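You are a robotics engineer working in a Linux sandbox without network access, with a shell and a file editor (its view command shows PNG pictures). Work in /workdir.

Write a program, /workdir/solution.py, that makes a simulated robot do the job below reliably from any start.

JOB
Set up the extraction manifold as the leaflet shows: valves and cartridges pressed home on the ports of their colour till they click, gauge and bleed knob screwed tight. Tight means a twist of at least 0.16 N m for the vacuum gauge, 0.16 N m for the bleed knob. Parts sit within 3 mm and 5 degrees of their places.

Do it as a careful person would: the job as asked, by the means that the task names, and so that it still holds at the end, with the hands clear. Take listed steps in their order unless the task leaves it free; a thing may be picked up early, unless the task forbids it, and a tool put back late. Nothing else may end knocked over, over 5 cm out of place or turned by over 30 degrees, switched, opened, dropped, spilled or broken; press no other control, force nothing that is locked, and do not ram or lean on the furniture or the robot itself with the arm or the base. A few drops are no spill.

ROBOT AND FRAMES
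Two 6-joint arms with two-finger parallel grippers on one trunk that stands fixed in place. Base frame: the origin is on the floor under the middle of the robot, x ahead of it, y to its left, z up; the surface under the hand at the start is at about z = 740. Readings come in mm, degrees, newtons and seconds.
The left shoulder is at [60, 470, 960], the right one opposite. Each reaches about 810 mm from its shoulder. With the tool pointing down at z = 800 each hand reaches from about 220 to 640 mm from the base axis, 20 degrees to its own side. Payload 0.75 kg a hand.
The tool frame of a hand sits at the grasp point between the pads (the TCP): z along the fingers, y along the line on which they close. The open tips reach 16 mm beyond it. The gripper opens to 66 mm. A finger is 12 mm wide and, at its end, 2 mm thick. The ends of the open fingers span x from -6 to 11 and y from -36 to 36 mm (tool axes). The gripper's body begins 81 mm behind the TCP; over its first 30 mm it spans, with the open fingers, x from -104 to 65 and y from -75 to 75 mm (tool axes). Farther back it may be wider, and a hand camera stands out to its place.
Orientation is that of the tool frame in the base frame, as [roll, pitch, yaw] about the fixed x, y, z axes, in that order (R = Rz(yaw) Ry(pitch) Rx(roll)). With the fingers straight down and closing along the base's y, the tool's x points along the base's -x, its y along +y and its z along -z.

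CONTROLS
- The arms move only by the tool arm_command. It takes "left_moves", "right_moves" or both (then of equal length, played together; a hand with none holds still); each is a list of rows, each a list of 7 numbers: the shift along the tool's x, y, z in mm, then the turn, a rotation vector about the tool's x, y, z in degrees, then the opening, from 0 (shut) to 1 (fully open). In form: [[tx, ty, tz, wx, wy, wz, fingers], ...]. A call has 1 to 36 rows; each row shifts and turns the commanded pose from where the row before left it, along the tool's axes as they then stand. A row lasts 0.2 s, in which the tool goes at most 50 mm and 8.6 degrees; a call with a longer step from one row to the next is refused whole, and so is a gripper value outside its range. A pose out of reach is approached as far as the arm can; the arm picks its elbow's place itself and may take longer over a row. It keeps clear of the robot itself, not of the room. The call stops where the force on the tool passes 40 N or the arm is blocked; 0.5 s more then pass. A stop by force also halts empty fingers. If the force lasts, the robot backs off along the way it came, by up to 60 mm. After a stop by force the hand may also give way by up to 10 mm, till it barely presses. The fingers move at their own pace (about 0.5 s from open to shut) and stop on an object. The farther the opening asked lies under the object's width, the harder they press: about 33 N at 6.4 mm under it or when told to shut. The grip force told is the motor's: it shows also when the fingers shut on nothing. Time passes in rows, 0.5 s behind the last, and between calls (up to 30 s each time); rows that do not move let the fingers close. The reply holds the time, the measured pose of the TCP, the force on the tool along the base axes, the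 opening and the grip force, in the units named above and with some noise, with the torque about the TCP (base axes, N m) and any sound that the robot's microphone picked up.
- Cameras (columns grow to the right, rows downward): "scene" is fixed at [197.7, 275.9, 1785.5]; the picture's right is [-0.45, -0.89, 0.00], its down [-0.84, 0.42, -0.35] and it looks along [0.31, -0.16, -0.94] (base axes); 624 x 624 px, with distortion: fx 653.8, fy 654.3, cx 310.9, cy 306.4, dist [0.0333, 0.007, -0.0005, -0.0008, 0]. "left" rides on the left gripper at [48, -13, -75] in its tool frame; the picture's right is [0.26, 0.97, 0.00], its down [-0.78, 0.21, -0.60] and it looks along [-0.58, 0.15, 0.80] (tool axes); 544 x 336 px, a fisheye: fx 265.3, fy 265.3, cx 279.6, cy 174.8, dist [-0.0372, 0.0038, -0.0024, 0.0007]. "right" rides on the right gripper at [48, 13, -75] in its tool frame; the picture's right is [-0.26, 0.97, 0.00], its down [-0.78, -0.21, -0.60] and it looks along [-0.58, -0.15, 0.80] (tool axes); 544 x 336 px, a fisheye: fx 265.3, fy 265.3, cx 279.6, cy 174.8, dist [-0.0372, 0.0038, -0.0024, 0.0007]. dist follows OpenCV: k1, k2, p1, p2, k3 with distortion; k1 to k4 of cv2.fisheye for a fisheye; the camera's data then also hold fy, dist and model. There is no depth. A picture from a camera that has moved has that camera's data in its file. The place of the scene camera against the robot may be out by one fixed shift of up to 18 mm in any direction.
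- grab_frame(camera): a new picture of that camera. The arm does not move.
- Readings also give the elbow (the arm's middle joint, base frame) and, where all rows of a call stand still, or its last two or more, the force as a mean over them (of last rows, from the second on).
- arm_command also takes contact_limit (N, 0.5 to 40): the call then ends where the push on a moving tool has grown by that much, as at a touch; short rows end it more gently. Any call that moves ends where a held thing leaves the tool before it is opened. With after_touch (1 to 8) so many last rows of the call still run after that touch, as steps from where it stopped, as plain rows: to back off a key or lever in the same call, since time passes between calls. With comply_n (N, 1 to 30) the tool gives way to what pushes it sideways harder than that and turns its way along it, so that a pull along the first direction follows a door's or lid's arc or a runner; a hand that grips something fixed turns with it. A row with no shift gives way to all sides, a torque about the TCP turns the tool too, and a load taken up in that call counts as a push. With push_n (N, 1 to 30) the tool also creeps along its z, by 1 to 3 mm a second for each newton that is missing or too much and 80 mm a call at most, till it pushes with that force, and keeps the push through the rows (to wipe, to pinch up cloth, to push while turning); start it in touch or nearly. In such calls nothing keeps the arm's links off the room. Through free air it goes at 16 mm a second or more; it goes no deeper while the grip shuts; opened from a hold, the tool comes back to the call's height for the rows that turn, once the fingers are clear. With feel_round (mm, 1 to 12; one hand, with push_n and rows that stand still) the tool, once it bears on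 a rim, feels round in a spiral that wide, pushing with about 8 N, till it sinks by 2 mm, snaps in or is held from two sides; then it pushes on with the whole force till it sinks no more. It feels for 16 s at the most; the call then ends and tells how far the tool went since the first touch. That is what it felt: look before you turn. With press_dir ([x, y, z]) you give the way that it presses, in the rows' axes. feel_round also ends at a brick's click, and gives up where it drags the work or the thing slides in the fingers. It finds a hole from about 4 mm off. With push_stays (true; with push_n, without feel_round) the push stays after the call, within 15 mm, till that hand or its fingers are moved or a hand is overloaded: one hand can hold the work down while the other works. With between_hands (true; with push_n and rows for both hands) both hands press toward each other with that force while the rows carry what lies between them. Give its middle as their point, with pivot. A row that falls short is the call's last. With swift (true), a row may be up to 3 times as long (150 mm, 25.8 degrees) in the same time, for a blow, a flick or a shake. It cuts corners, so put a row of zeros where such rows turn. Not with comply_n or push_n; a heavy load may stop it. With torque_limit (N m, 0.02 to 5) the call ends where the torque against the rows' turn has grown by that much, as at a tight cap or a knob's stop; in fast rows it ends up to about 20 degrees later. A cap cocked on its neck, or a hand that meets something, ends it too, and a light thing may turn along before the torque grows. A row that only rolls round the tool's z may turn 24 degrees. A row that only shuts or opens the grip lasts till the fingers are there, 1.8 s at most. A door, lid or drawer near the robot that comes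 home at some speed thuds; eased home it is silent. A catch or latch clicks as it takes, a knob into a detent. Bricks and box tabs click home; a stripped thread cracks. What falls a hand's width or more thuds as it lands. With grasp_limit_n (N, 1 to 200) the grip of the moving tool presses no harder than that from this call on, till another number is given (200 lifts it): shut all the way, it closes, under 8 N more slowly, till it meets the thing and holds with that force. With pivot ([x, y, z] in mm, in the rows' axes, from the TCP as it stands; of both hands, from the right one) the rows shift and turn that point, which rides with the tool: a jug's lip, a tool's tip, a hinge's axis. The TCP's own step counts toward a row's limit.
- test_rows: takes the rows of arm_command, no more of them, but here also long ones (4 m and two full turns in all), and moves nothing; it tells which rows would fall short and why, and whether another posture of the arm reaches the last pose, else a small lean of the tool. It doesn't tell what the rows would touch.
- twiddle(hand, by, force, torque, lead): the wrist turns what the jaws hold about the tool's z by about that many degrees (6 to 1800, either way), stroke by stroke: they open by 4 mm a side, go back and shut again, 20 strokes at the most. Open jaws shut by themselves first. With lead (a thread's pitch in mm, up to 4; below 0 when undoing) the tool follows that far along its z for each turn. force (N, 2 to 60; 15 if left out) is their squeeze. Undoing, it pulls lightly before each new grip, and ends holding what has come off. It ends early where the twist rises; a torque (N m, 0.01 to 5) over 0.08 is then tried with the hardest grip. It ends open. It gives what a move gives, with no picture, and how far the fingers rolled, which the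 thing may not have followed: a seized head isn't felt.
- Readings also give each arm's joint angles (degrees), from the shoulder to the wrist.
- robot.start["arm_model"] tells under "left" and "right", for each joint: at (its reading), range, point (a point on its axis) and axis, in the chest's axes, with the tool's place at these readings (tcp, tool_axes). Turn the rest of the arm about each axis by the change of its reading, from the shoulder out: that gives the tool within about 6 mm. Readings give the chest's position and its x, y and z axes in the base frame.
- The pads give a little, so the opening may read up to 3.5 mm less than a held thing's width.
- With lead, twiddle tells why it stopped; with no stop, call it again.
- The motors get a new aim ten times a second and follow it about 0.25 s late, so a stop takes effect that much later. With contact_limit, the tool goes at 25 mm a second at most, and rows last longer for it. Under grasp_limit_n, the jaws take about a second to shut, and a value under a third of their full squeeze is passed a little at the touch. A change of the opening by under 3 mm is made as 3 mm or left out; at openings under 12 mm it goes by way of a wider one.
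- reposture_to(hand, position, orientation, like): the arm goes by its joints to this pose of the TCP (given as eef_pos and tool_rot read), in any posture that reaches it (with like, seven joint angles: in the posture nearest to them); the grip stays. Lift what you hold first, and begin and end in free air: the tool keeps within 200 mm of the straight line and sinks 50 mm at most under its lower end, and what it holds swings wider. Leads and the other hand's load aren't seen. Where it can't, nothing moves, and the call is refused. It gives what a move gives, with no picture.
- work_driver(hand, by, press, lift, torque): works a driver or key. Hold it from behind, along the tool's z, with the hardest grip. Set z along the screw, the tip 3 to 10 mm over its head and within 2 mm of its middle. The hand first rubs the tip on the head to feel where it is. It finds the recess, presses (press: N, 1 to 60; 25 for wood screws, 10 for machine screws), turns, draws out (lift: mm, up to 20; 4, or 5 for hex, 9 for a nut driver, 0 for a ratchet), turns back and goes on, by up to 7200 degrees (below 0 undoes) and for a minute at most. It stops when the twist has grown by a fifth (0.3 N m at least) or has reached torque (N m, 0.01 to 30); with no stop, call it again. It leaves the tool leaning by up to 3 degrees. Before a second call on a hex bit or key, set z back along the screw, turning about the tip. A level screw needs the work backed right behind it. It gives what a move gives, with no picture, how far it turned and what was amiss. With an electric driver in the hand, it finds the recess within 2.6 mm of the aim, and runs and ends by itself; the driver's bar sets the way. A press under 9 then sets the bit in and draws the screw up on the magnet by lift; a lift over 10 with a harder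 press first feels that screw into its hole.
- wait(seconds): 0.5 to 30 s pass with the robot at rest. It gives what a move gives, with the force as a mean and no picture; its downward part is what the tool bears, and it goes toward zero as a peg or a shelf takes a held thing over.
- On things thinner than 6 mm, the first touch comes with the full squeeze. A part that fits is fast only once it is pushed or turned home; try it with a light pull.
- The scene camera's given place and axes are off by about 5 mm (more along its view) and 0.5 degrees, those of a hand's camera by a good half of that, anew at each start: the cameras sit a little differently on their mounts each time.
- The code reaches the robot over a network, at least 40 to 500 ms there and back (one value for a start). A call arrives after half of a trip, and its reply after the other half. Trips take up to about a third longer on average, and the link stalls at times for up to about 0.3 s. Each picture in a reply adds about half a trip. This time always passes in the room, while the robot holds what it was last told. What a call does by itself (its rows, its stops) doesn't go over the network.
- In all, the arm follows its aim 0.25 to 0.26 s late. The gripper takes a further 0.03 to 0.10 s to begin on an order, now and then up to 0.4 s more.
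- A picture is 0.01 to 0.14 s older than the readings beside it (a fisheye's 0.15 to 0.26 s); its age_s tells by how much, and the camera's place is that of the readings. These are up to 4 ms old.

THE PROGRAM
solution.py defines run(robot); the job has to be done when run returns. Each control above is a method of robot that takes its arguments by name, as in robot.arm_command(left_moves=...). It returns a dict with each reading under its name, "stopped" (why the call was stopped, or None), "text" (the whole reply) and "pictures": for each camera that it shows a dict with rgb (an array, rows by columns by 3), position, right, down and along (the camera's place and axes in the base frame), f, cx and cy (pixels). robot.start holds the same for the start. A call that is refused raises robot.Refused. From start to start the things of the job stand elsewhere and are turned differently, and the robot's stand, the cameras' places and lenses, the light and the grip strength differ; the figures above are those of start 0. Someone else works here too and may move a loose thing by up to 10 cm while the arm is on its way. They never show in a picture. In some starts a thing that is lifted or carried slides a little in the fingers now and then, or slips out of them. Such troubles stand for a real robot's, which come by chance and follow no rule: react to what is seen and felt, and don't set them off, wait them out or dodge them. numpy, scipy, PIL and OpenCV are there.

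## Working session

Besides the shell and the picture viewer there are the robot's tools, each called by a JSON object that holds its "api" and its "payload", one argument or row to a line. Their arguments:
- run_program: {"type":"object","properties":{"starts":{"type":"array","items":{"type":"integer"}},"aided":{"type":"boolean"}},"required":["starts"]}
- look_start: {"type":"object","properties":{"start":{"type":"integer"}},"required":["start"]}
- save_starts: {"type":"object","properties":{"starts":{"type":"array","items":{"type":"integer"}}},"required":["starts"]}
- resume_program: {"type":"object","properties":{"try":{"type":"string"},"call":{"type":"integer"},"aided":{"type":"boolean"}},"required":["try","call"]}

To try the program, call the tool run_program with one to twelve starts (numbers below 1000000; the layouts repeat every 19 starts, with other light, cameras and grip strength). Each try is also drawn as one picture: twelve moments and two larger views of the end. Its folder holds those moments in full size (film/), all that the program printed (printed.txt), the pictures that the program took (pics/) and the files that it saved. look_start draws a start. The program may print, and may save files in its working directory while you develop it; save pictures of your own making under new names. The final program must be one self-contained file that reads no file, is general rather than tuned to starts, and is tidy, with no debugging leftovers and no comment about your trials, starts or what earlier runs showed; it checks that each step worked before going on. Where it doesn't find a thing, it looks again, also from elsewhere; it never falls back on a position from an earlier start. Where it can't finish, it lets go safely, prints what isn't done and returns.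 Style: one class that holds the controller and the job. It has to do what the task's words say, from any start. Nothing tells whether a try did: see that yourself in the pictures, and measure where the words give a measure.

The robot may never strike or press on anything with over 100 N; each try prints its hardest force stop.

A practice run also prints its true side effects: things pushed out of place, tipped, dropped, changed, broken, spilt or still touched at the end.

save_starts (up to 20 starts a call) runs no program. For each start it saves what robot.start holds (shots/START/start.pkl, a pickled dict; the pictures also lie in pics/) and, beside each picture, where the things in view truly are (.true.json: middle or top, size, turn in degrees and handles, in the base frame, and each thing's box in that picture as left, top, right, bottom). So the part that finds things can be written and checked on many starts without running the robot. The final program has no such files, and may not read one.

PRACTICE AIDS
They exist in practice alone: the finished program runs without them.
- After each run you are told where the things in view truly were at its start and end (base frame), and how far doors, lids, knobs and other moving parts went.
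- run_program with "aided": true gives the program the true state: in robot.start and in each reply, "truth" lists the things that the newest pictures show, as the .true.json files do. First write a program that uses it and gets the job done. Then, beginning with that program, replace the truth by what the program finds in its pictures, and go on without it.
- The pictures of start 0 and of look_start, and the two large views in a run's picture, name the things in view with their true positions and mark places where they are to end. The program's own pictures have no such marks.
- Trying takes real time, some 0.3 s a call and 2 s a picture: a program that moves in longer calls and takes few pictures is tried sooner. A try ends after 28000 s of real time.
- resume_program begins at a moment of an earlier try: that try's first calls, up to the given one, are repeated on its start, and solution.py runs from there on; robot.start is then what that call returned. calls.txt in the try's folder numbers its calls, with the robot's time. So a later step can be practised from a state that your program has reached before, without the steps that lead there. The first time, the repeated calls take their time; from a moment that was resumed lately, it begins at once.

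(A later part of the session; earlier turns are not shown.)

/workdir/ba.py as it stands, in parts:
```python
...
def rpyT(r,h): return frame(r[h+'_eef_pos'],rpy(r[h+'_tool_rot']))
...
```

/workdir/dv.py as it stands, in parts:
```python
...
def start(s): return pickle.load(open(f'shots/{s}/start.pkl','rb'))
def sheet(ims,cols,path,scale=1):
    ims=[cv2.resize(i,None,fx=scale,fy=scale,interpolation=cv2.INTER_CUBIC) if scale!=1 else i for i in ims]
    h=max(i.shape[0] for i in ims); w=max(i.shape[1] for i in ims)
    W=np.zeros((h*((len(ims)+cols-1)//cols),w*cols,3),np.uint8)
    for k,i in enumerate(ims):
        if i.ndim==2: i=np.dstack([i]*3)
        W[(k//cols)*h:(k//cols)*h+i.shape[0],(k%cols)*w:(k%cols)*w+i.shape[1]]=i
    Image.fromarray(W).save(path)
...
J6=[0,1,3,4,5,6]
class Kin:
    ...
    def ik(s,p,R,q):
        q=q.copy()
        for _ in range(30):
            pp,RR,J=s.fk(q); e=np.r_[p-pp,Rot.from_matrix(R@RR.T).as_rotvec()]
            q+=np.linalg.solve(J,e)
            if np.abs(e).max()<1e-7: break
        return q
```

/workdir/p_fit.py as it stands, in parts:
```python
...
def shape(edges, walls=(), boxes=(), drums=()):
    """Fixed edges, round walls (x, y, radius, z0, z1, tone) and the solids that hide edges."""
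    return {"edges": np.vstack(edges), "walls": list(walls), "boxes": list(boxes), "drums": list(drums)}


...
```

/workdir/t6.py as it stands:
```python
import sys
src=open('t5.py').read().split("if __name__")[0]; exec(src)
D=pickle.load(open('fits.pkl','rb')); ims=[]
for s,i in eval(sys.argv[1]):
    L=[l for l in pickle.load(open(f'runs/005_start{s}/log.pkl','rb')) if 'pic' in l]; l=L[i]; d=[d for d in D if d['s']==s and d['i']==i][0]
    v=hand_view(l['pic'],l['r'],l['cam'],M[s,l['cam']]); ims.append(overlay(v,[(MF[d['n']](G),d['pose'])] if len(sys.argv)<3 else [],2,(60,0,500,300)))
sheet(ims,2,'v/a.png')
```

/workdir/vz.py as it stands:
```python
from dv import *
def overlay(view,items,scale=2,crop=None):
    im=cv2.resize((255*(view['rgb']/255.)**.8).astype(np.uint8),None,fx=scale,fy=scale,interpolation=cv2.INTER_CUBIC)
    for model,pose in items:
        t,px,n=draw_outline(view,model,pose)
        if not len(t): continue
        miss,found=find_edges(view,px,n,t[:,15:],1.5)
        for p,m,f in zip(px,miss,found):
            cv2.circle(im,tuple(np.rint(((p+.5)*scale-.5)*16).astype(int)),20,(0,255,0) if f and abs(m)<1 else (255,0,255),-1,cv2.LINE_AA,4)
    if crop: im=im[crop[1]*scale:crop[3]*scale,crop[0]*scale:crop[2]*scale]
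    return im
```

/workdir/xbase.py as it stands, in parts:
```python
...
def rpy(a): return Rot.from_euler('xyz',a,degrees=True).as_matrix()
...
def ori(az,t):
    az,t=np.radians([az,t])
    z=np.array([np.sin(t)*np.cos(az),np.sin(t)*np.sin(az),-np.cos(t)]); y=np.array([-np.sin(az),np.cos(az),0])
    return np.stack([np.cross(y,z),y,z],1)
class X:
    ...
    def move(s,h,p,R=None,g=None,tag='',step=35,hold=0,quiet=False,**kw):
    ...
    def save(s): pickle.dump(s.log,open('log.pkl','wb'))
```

{"api": "run_program", "payload": {
  "starts": [0],
  "aided": true
}}

```text
start 0: the program ran to its end; ended at 91 s after 71 calls; force stops 0; side effects: none; picture: runs/006_start0/film.png
truly, at the start (base frame, mm): vial rack middle [391.0, 325.0, 781.0], turned -103.0 degrees; amber vial middle [555.0, 358.0, 782.0], turned -115.0 degrees; amber vial middle [536.0, 317.0, 782.0], turned -115.0 degrees; amber vial middle [517.0, 275.0, 782.0], turned -115.0 degrees; amber vial middle [497.0, 233.0, 782.0], turned -115.0 degrees; manifold lid middle [739.0, 365.0, 760.0], turned -97.0 degrees; flow valve middle [463.0, -269.0, 764.0], turned -110.0 degrees; flow valve middle [495.0, -183.0, 764.0], turned -110.0 degrees; flow valve middle [447.0, -312.0, 764.0], turned -110.0 degrees; flow valve middle [479.0, -226.0, 764.0], turned -110.0 degrees; extraction cartridge middle [526.0, -243.0, 786.0], turned -110.0 degrees; extraction cartridge middle [494.0, -329.0, 787.0], turned -110.0 degrees; extraction cartridge middle [542.0, -200.0, 786.0], turned -110.0 degrees; extraction cartridge middle [510.0, -286.0, 787.0], turned -110.0 degrees; vacuum gauge middle [613.0, -227.0, 757.0], turned -79.0 degrees; bleed knob middle [661.0, -311.0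, 750.0], turned -106.0 degrees
truly, at the end (base frame, mm): vial rack middle [391.0, 325.0, 781.0], turned -103.0 degrees; amber vial middle [555.0, 358.0, 782.0], turned -115.0 degrees; amber vial middle [536.0, 317.0, 782.0], turned -115.0 degrees; amber vial middle [517.0, 275.0, 782.0], turned -115.0 degrees; amber vial middle [497.0, 233.0, 782.0], turned -115.0 degrees; manifold lid middle [739.0, 365.0, 760.0], turned -97.0 degrees; flow valve middle [463.0, -269.0, 764.0], turned -110.0 degrees; flow valve middle [495.0, -183.0, 764.0], turned -110.0 degrees; flow valve middle [447.0, -312.0, 764.0], turned -110.0 degrees; flow valve middle [479.0, -226.0, 764.0], turned -110.0 degrees; extraction cartridge middle [526.0, -243.0, 786.0], turned -110.0 degrees; extraction cartridge middle [494.0, -329.0, 787.0], turned -110.0 degrees; extraction cartridge middle [542.0, -200.0, 786.0], turned -110.0 degrees; extraction cartridge middle [510.0, -286.0, 787.0], turned -110.0 degrees; vacuum gauge middle [613.0, -227.0, 757.0], turned -79.0 degrees; bleed knob middle [661.0, -311.0, 750.0], turned -106.0 degrees
0.2]
x0.2 60.5 d [ 0.1  0.  -0.1] [-0.1 -0.1 -0. ] err [-1.1 -0.9  4.5] F [-7.1, 4.7, -0.3]
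x1 61.5 d [0.2 0.  0. ] [-0.  -0.  -0.1] err [-1.9 -0.9  4.5] F [-7.1, 4.4, 0.2]
x1 62.4 d [ 1.2  0.1 -1.4] [0.2 0.1 0. ] err [-1.7 -0.8  3.1] F [-13.1, 8.2, -1.8]
x1 63.4 d [ 0.3  0.  -0.4] [0.1 0.1 0. ] err [-2.4 -0.8  2.7] F [-11.7, 8.4, -0.9]
x1 64.3 d [ 1.1  0.1 -0.6] [-0.1 -0.1 -0. ] err [-2.3 -0.7  2.1] F [-13.3, 9.3, -1.7]
x1 65.3 d [ 0.2 -0.1  0.1] [0. 0. 0.] err [-3.1 -0.8  2.2] F [-12.0, 9.4, -2.5]
x1 66.2 d [ 2.6 -0.4  0. ] [0. 0. 0.] err [-1.5 -1.2  2.2] F [-12.8, 10.7, -3.2]
x1 67.2 d [0.5 0.4 0.1] [0. 0. 0.] err [-2.  -0.8  2.3] F [-13.5, 10.3, -2.2]
x1 68.1 d [1.6 0.2 0. ] [0.1 0.1 0. ] err [-1.4 -0.6  2.3] F [-13.6, 10.3, -2.5]
slow 70.5 d [ 0.4 -0.1  0.1] [0. 0. 0.] err [-1.  -0.7  3.4] F [-13.1, 9.2, -2.7]
slow 72.8 d [ 0.3 -0.1 -1.4] [0. 0. 0.] err [-0.7 -0.8  3. ] F [-9.0, 7.0, 0.2]
slow 75.2 d [ 0.7  0.1 -0.2] [-0.1 -0.2 -0. ] err [-0.  -0.7  3.8] F [1.0, -1.4, 2.0]
slow 77.5 d [ 0.5 -0.3 -0.4] [-0.1 -0.1  0. ] err [ 0.5 -1.   4.4] F [1.5, -1.7, 3.1]
slow 79.9 d [-0.2  0.3 -1.9] [0. 0. 0.] err [ 0.3 -0.7  3.5] F [-2.2, 2.3, 1.6]
slow 82.2 d [ 0.   0.2 -1.8] [0. 0. 0.] err [ 0.3 -0.5  2.7] F [-4.2, 2.8, 0.2]
slow 84.5 d [-0.1  0.  -0.5] [ 0.1  0.1 -0. ] err [ 0.2 -0.5  3.2] F [-1.4, 0.7, 1.7]
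slow 86.9 d [-0.6  0.2 -2.4] [ 0.1  0.1 -0. ] err [-0.4 -0.3  1.8] F [5.0, -3.0, 2.8]
other 87.9 d [-0.1  0.1 -0.3] [0.1 0.1 0. ] err [-0.5 -0.2  1.5] F [4.3, -4.0, 2.2]
other 88.8 d [-0.3  0.1 -0.4] [0. 0. 0.] err [-0.8 -0.1  1.1] F [2.7, -3.0, 2.7]
other 89.8 d [-0.1  0.  -0.3] [0. 0. 0.] err [-0.9 -0.1  0.8] F [0.9, 0.0, 2.0]
other 90.7 d [ 0.   0.  -0.1] [0. 0. 0.] err [-0.9 -0.1  0.7] F [0.6, -0.5, 1.8]
time: 90.7
left_eef_pos: [548.7, 99.9, 912.9]
left_tool_rot: [-179.7, 22.1, 145.0]
left_contact_force: [0.6, -0.5, 1.8]
left_wrist_torque: [0.07, 0.08, 0.04]
left_finger_gap: 65.9
left_grasp_force: 0.1
left_joint angles: [37.3, 41.1, 0.0, 58.3, -0.6, 58.6, 2.4]
left_elbow: [252.9, 323.1, 1146.9]
right_eef_pos: [227.4, -470.4, 1057.9]
right_tool_rot: [179.2, 0.2, 179.9]
right_contact_force: [-4.2, -1.0, -4.6]
right_wrist_torque: [-0.06, -0.27, -0.02]
right_finger_gap: 65.9
right_grasp_force: 0.0
right_joint angles: [-1.1, -36.9, 0.0, 122.6, 0.8, 94.1, -0.9]
right_elbow: [-71.8, -467.9, 1236.0]
right joints allow a turn about the tool's z of: [170.0, -170.0]
chest position: [0.0, 0.1, 960.0]
chest axes: [[1.0, 0.0, 0.0], [0.0, 1.0, 0.0], [0.0, 0.0, 1.0]]
```

```bash
cd /workdir && head -48 runs/006_start0/printed.txt
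```

```text
zero 6.9 d [-0.3  0.3 -2.2] [0.1 0.1 0. ] err [ 0.1 -1.3  6.5] F [3.0, -2.1, 4.6]
zero 7.9 d [ 0.   0.2 -0.4] [0. 0. 0.] err [ 0.1 -1.1  6.1] F [2.4, -2.1, 3.8]
zero 8.8 d [-0.1  0.  -0.4] [ 0.1  0.1 -0. ] err [ 0.  -1.1  5.7] F [1.3, -1.7, 4.3]
zero 9.8 d [-0.1  0.1 -0.4] [0. 0. 0.] err [-0.1 -1.   5.3] F [0.8, -1.2, 3.0]
zero 10.7 d [ 0.1  0.2 -0.4] [0. 0. 0.] err [ 0.  -0.8  4.9] F [1.6, -0.7, 2.8]
zero 11.7 d [ 0.   0.1 -0.3] [0.1 0.1 0.1] err [ 0.  -0.7  4.6] F [1.0, -1.6, 2.9]
wait 13.4 d [ 0.   0.2 -0.6] [0. 0. 0.] err [ 0.  -0.5  4. ] F [0.1, -0.8, 1.5]
wait 15.2 d [ 0.   0.1 -0.5] [0.1 0.1 0. ] err [ 0.  -0.4  3.5] F [0.8, 0.5, 2.0]
wait 16.9 d [-0.3  0.3 -0.4] [0. 0. 0.] err [-0.3 -0.1  3.1] F [-1.0, 0.5, 2.1]
wait 18.6 d [ 0.   0.1 -0.3] [ 0.1  0.1 -0. ] err [-0.3  0.   2.8] F [-0.4, 0.7, 1.7]
wait 20.4 d [-0.1  0.1 -0.4] [0. 0. 0.] err [-0.4  0.1  2.4] F [-1.5, 0.6, 1.2]
zero5 22.4 d [ 0.   0.  -0.4] [0. 0. 0.] err [-0.4  0.1  2. ] F [-1.2, 1.1, 1.3]
zero5 24.3 d [ 0.3 -0.2 -0.4] [ 0.1  0.1 -0. ] err [-0.1 -0.1  1.6] F [-1.7, 0.6, 1.3]
zero5 26.2 d [ 0.   0.  -0.3] [0. 0. 0.] err [-0.1 -0.1  1.3] F [-1.8, 0.4, 0.1]
zero5 28.2 d [ 0.   0.1 -0.2] [0. 0. 0.] err [-0.1  0.   1.1] F [-2.3, 0.9, -0.1]
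zero5 30.1 d [-0.3  0.2 -0.2] [0. 0. 0.] err [-0.4  0.2  0.9] F [-1.9, 1.2, 1.1]
z0.02 31.1 d [ 0.   0.  -0.1] [0. 0. 0.] err [-0.4  0.2  0.8] F [-1.2, 1.0, 0.6]
z0.02 32.0 d [ 0.   0.  -0.1] [0. 0. 0.] err [-0.4  0.2  0.7] F [-1.8, 1.5, 0.5]
z0.02 33.0 d [ 0.   0.  -0.1] [0. 0. 0.] err [-0.4  0.2  0.7] F [-1.5, 1.6, 0.8]
z0.02 33.9 d [ 0.   0.  -0.1] [0.1 0.1 0. ] err [-0.4  0.2  0.6] F [-2.5, 0.6, 0.2]
z0.02 34.9 d [ 0.   0.1 -0.1] [0. 0. 0.] err [-0.4  0.3  0.5] F [-1.2, 0.7, 1.1]
z0.02 35.8 d [ 0.2 -0.1  0.1] [0. 0. 0.] err [-0.2  0.2  0.6] F [-1.2, 1.6, 0.6]
z0.02 36.8 d [ 0.   0.  -0.1] [0. 0. 0.] err [-0.2  0.2  0.5] F [-1.8, 0.5, 1.4]
z0.02 37.7 d [ 0.   0.  -0.1] [0. 0. 0.] err [-0.2  0.2  0.5] F [-1.0, 1.8, 0.3]
z0.2 38.7 d [ 0.   0.  -0.1] [0. 0. 0.] err [-0.2  0.2  0.6] F [-1.7, 0.9, 0.7]
z0.2 39.6 d [ 0.   0.  -0.1] [0. 0. 0.] err [-0.2  0.2  0.7] F [-1.0, 0.3, 0.4]
z0.2 40.6 d [ 0.   0.  -0.1] [0. 0. 0.] err [-0.2  0.2  0.8] F [1.1, -0.4, 1.6]
z0.2 41.5 d [-0.2 -0.1 -0.2] [0. 0. 0.] err [-0.4  0.1  0.8] F [1.0, -0.8, 1.0]
z0.2 42.5 d [ 0.   0.  -0.2] [0. 0. 0.] err [-0.4  0.1  0.8] F [1.6, -0.3, 0.8]
z0.2 43.4 d [-0.1  0.  -0.1] [ 0.1  0.1 -0. ] err [-0.5  0.1  0.9] F [2.6, -1.5, 2.7]
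z0.2 44.4 d [ 0.   0.  -0.2] [0. 0. 0.] err [-0.5  0.1  0.9] F [3.7, -1.9, 1.7]
z0.2 45.3 d [ 0.1  0.  -0.4] [0. 0. 0.] err [-0.4  0.1  0.7] F [4.6, -4.6, 3.2]
z1 46.2 d [ 0.4 -0.3 -0.2] [-0.1 -0.2 -0. ] err [ 0.  -0.2  1.5] F [6.4, -4.3, 2.8]
z1 47.2 d [ 0.  -0.1 -0.2] [0. 0. 0.] err [ 0.  -0.3  2.3] F [2.6, -0.8, 1.7]
z1 48.2 d [ 0.3 -0.2  0.2] [-0.1 -0.2  0. ] err [ 0.3 -0.5  3.5] F [2.8, -2.4, 2.8]
z1 49.1 d [ 0.2 -0.2 -1.1] [0. 0. 0.] err [ 0.5 -0.7  3.4] F [5.1, -3.6, 3.3]
z1 50.1 d [-0.2  0.  -1. ] [-0.1 -0.1 -0. ] err [ 0.3 -0.7  3.4] F [5.7, -4.1, 3.3]
z1 51.0 d [ 0.   0.  -0.5] [0. 0. 0.] err [ 0.3 -0.7  3.9] F [5.0, -3.4, 2.6]
z1 52.0 d [-0.1  0.  -0.2] [0.1 0.1 0. ] err [ 0.2 -0.7  4.7] F [-1.5, 1.3, 1.3]
z1 52.9 d [ 0.2 -0.2 -0.1] [-0.1 -0.1 -0.1] err [ 0.4 -0.9  5.6] F [-0.7, -0.3, 2.3]
x0.2 53.9 d [-0.1  0.  -0.3] [0. 0. 0.] err [ 0.1 -0.9  5.3] F [1.2, 0.0, 3.0]
x0.2 54.8 d [-0.1  0.  -0.3] [0. 0. 0.] err [-0.2 -0.9  5. ] F [-1.6, 0.1, 1.7]
x0.2 55.8 d [ 0.   0.1 -0.2] [ 0.1  0.1 -0. ] err [-0.4 -0.8  4.8] F [-1.1, -0.2, 1.2]
x0.2 56.7 d [ 0.   0.  -0.1] [0. 0. 0.] err [-0.6 -0.8  4.7] F [-7.7, 5.6, 0.1]
x0.2 57.7 d [ 0.1 -0.1 -0.1] [0. 0. 0.] err [-0.7 -0.9  4.6] F [-6.7, 5.4, -0.6]
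x0.2 58.6 d [0. 0. 0.] [0. 0. 0.] err [-0.9 -0.9  4.6] F [-7.0, 4.7, 0.5]
x0.2 59.6 d [0.1 0.  0. ] [-0.  -0.   0.1] err [-1.  -0.9  4.6] F [-8.3, 5.3, 0.2]
x0.2 60.5 d [ 0.1  0.  -0.1] [-0.1 -0.1 -0. ] err [-1.1 -0.9  4.5] F [-7.1, 4.7, -0.3]
```

```bash
cd /workdir && cat xbase.py > solution.py && cat >> solution.py <<'EOF'
def run(robot):
    x=X(robot); h='left'
    p=np.array([540,100,930.]); R=ori(-35,22)
    x.move(h,p,R,quiet=True); robot.wait(seconds=30); x.move(h,p,quiet=True,tag='0')
    for sg in(1,-1):
        for i in range(22):
            R=R@rpy([0,0,.1*sg]); x.move(h,p,R,quiet=True,tag='roll',hold=2)
    for ax in(1,0,2):
      for sg in(1,-1):
        for i in range(24):
            p=p+np.eye(3)[ax]*.25*sg; x.move(h,p,R,quiet=True,tag=f't{ax}',hold=2)
      robot.wait(seconds=20)
    x.save()
EOF
```

```text
(no output)
```

{"api": "run_program", "payload": {
  "starts": [0],
  "aided": true
}}

```text
start 0: the program ran to its end; ended at 351 s after 194 calls; force stops 0; side effects: none; picture: runs/007_start0/film.png
truly, at the start (base frame, mm): vial rack middle [391.0, 325.0, 781.0], turned -103.0 degrees; amber vial middle [555.0, 358.0, 782.0], turned -115.0 degrees; amber vial middle [536.0, 317.0, 782.0], turned -115.0 degrees; amber vial middle [517.0, 275.0, 782.0], turned -115.0 degrees; amber vial middle [497.0, 233.0, 782.0], turned -115.0 degrees; manifold lid middle [739.0, 365.0, 760.0], turned -97.0 degrees; flow valve middle [463.0, -269.0, 764.0], turned -110.0 degrees; flow valve middle [495.0, -183.0, 764.0], turned -110.0 degrees; flow valve middle [447.0, -312.0, 764.0], turned -110.0 degrees; flow valve middle [479.0, -226.0, 764.0], turned -110.0 degrees; extraction cartridge middle [526.0, -243.0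, 786.0], turned -110.0 degrees; extraction cartridge middle [494.0, -329.0, 787.0], turned -110.0 degrees; extraction cartridge middle [542.0, -200.0, 786.0], turned -110.0 degrees; extraction cartridge middle [510.0, -286.0, 787.0], turned -110.0 degrees; vacuum gauge middle [613.0, -227.0, 757.0], turned -79.0 degrees; bleed knob middle [661.0, -311.0, 750.0], turned -106.0 degrees
truly, at the end (base frame, mm): vial rack middle [391.0, 325.0, 781.0], turned -103.0 degrees; amber vial middle [555.0, 358.0, 782.0], turned -115.0 degrees; amber vial middle [536.0, 317.0, 782.0], turned -115.0 degrees; amber vial middle [517.0, 275.0, 782.0], turned -115.0 degrees; amber vial middle [497.0, 233.0, 782.0], turned -115.0 degrees; manifold lid middle [739.0, 365.0, 760.0], turned -97.0 degrees; flow valve middle [463.0, -269.0, 764.0], turned -110.0 degrees; flow valve middle [495.0, -183.0, 764.0], turned -110.0 degrees; flow valve middle [447.0, -312.0, 764.0], turned -110.0 degrees; flow valve middle [479.0, -226.0, 764.0], turned -110.0 degrees; extraction cartridge middle [526.0, -243.0, 786.0], turned -110.0 degrees; extraction cartridge middle [494.0, -329.0, 787.0], turned -110.0 degrees; extraction cartridge middle [542.0, -200.0, 786.0], turned -110.0 degrees; extraction cartridge middle [510.0, -286.0, 787.0], turned -110.0 degrees; vacuum gauge middle [613.0, -227.0, 757.0], turned -79.0 degrees; bleed knob middle [661.0, -311.0, 750.0], turned -106.0 degrees
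```

```bash
cd /workdir && cat >> dv.py <<'EOF'
def plot(series,title='',W=560,H=300,x=None):
    import PIL.ImageDraw as ID
    im=Image.new('RGB',(W,H),'white'); d=ID.Draw(im); Y=np.array(series,float); X=np.arange(Y.shape[1]) if x is None else np.array(x,float)
    y0,y1=np.nanmin(Y),np.nanmax(Y); f=lambda a,b:(10+(a-X.min())/(np.ptp(X)+1e-9)*(W-20),H-10-(b-y0)/(y1-y0+1e-9)*(H-30))
    if y0<0<y1: d.line([f(X.min(),0),f(X.max(),0)],fill='lightgrey')
    for y,c in zip(Y,['red','green','blue','black','orange','magenta']):
        pts=[f(a,b) for a,b in zip(X,y) if np.isfinite(b)]; d.line(pts,fill=c)
        for u,v in pts: d.ellipse([u-1,v-1,u+1,v+1],fill=c)
    d.text((4,2),f'{title} y[{y0:.2f},{y1:.2f}] x[{X.min():.1f},{X.max():.1f}]',fill='black'); return np.array(im)
EOF
cat > t14.py <<'EOF'
exec(open('ba.py').read())
L=pickle.load(open(sorted(glob.glob('runs/*_start0'))[-1]+'/log.pkl','rb'))[1:]; h='left'; k=Kin(start(0)['arm_model'][h])
Q=[];C=[];F=[];P=[]
for l in L:
    r=l['r']; q0=np.radians(np.array(r[h+'_joint angles'])[J6]); T=rpyT(r,h); Q.append(k.ik(T[:3,3],T[:3,:3],q0)); C.append(k.ik(l['p'],l['R'],q0)); F.append(r[h+'_contact_force']); P.append(np.r_[T[:3,3],l['p']])
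Q=np.degrees(Q);C=np.degrees(C);F=np.array(F);P=np.array(P)
ims=[plot([Q[:,i]-Q[0,i],C[:,i]-C[0,i]],f'j{i}',800) for i in range(6)]+[plot(F.T,'F',800),plot((P-P[0]).T,'pos',800)]
sheet(ims,2,'v/a.png')
EOF
python3 t14.py
```

```text
(no output)
```

View /workdir/v/a.png

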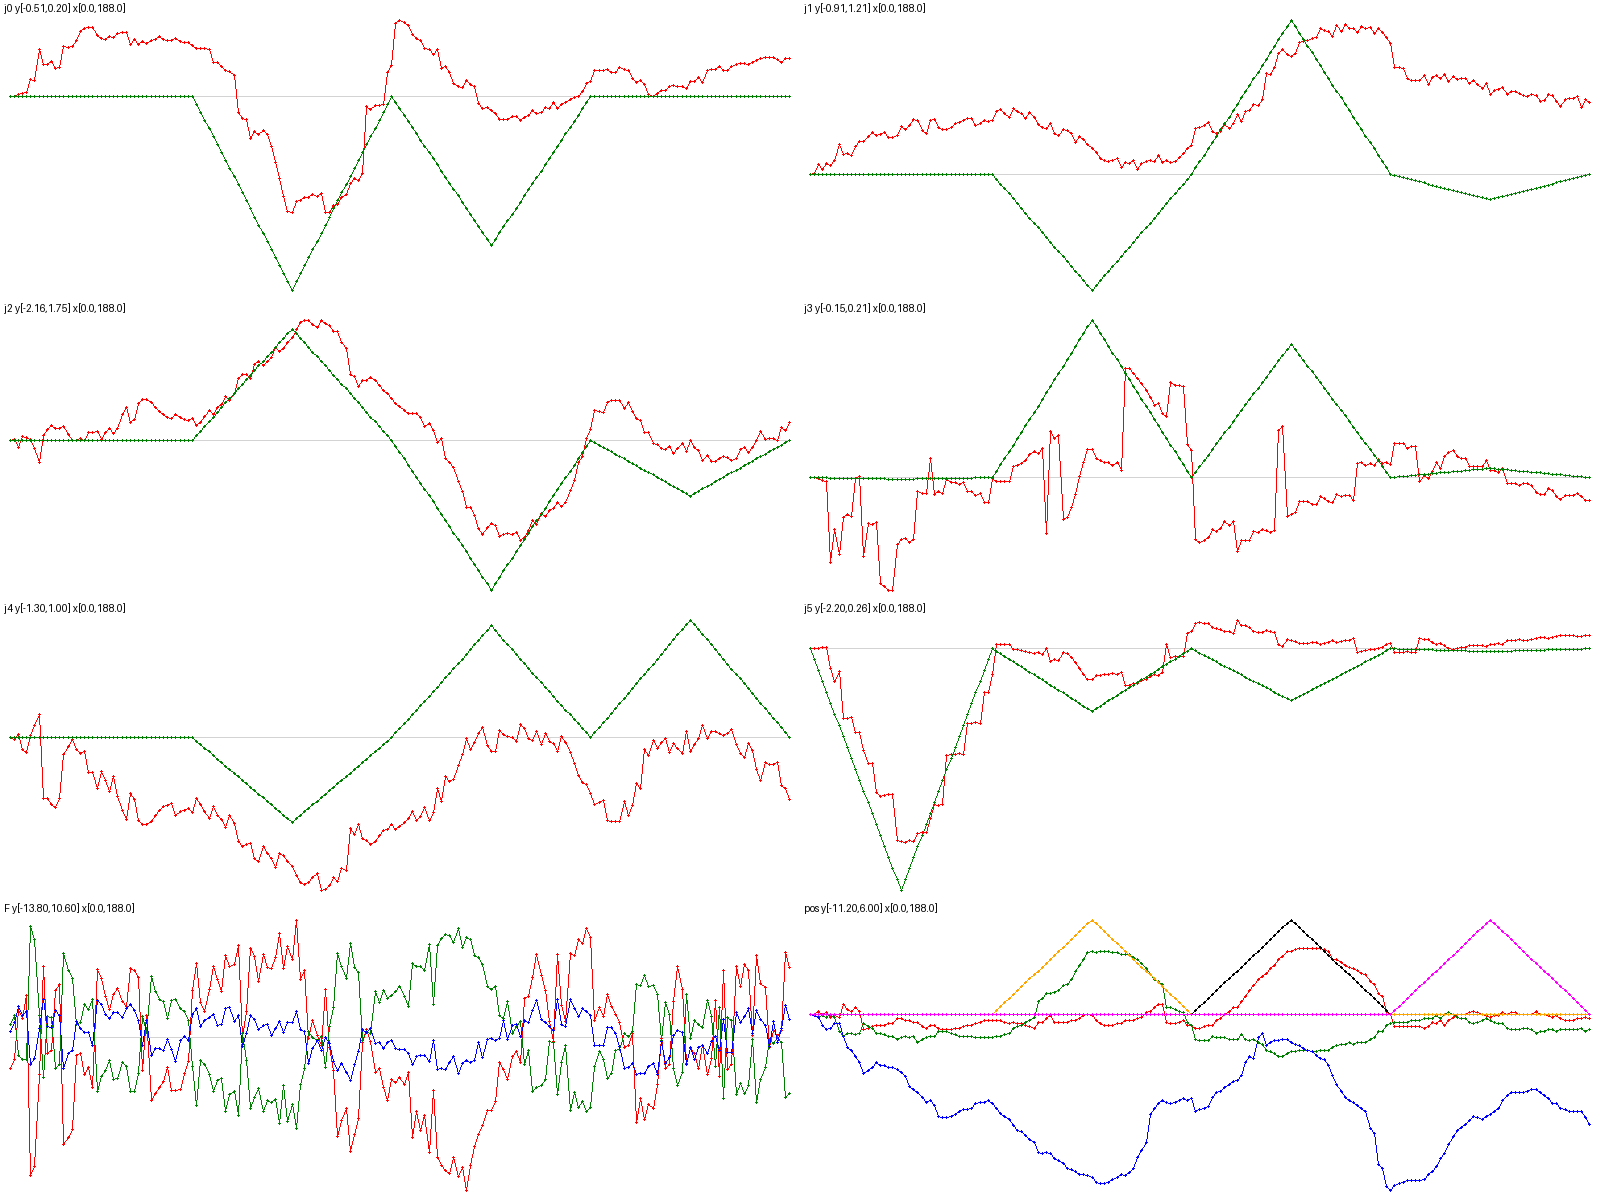

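```bash
cd /workdir && python3 t6.py "[(1,6),(2,7),(3,6),(3,12),(16,6),(16,9)]"
```

```text
(no output)
```

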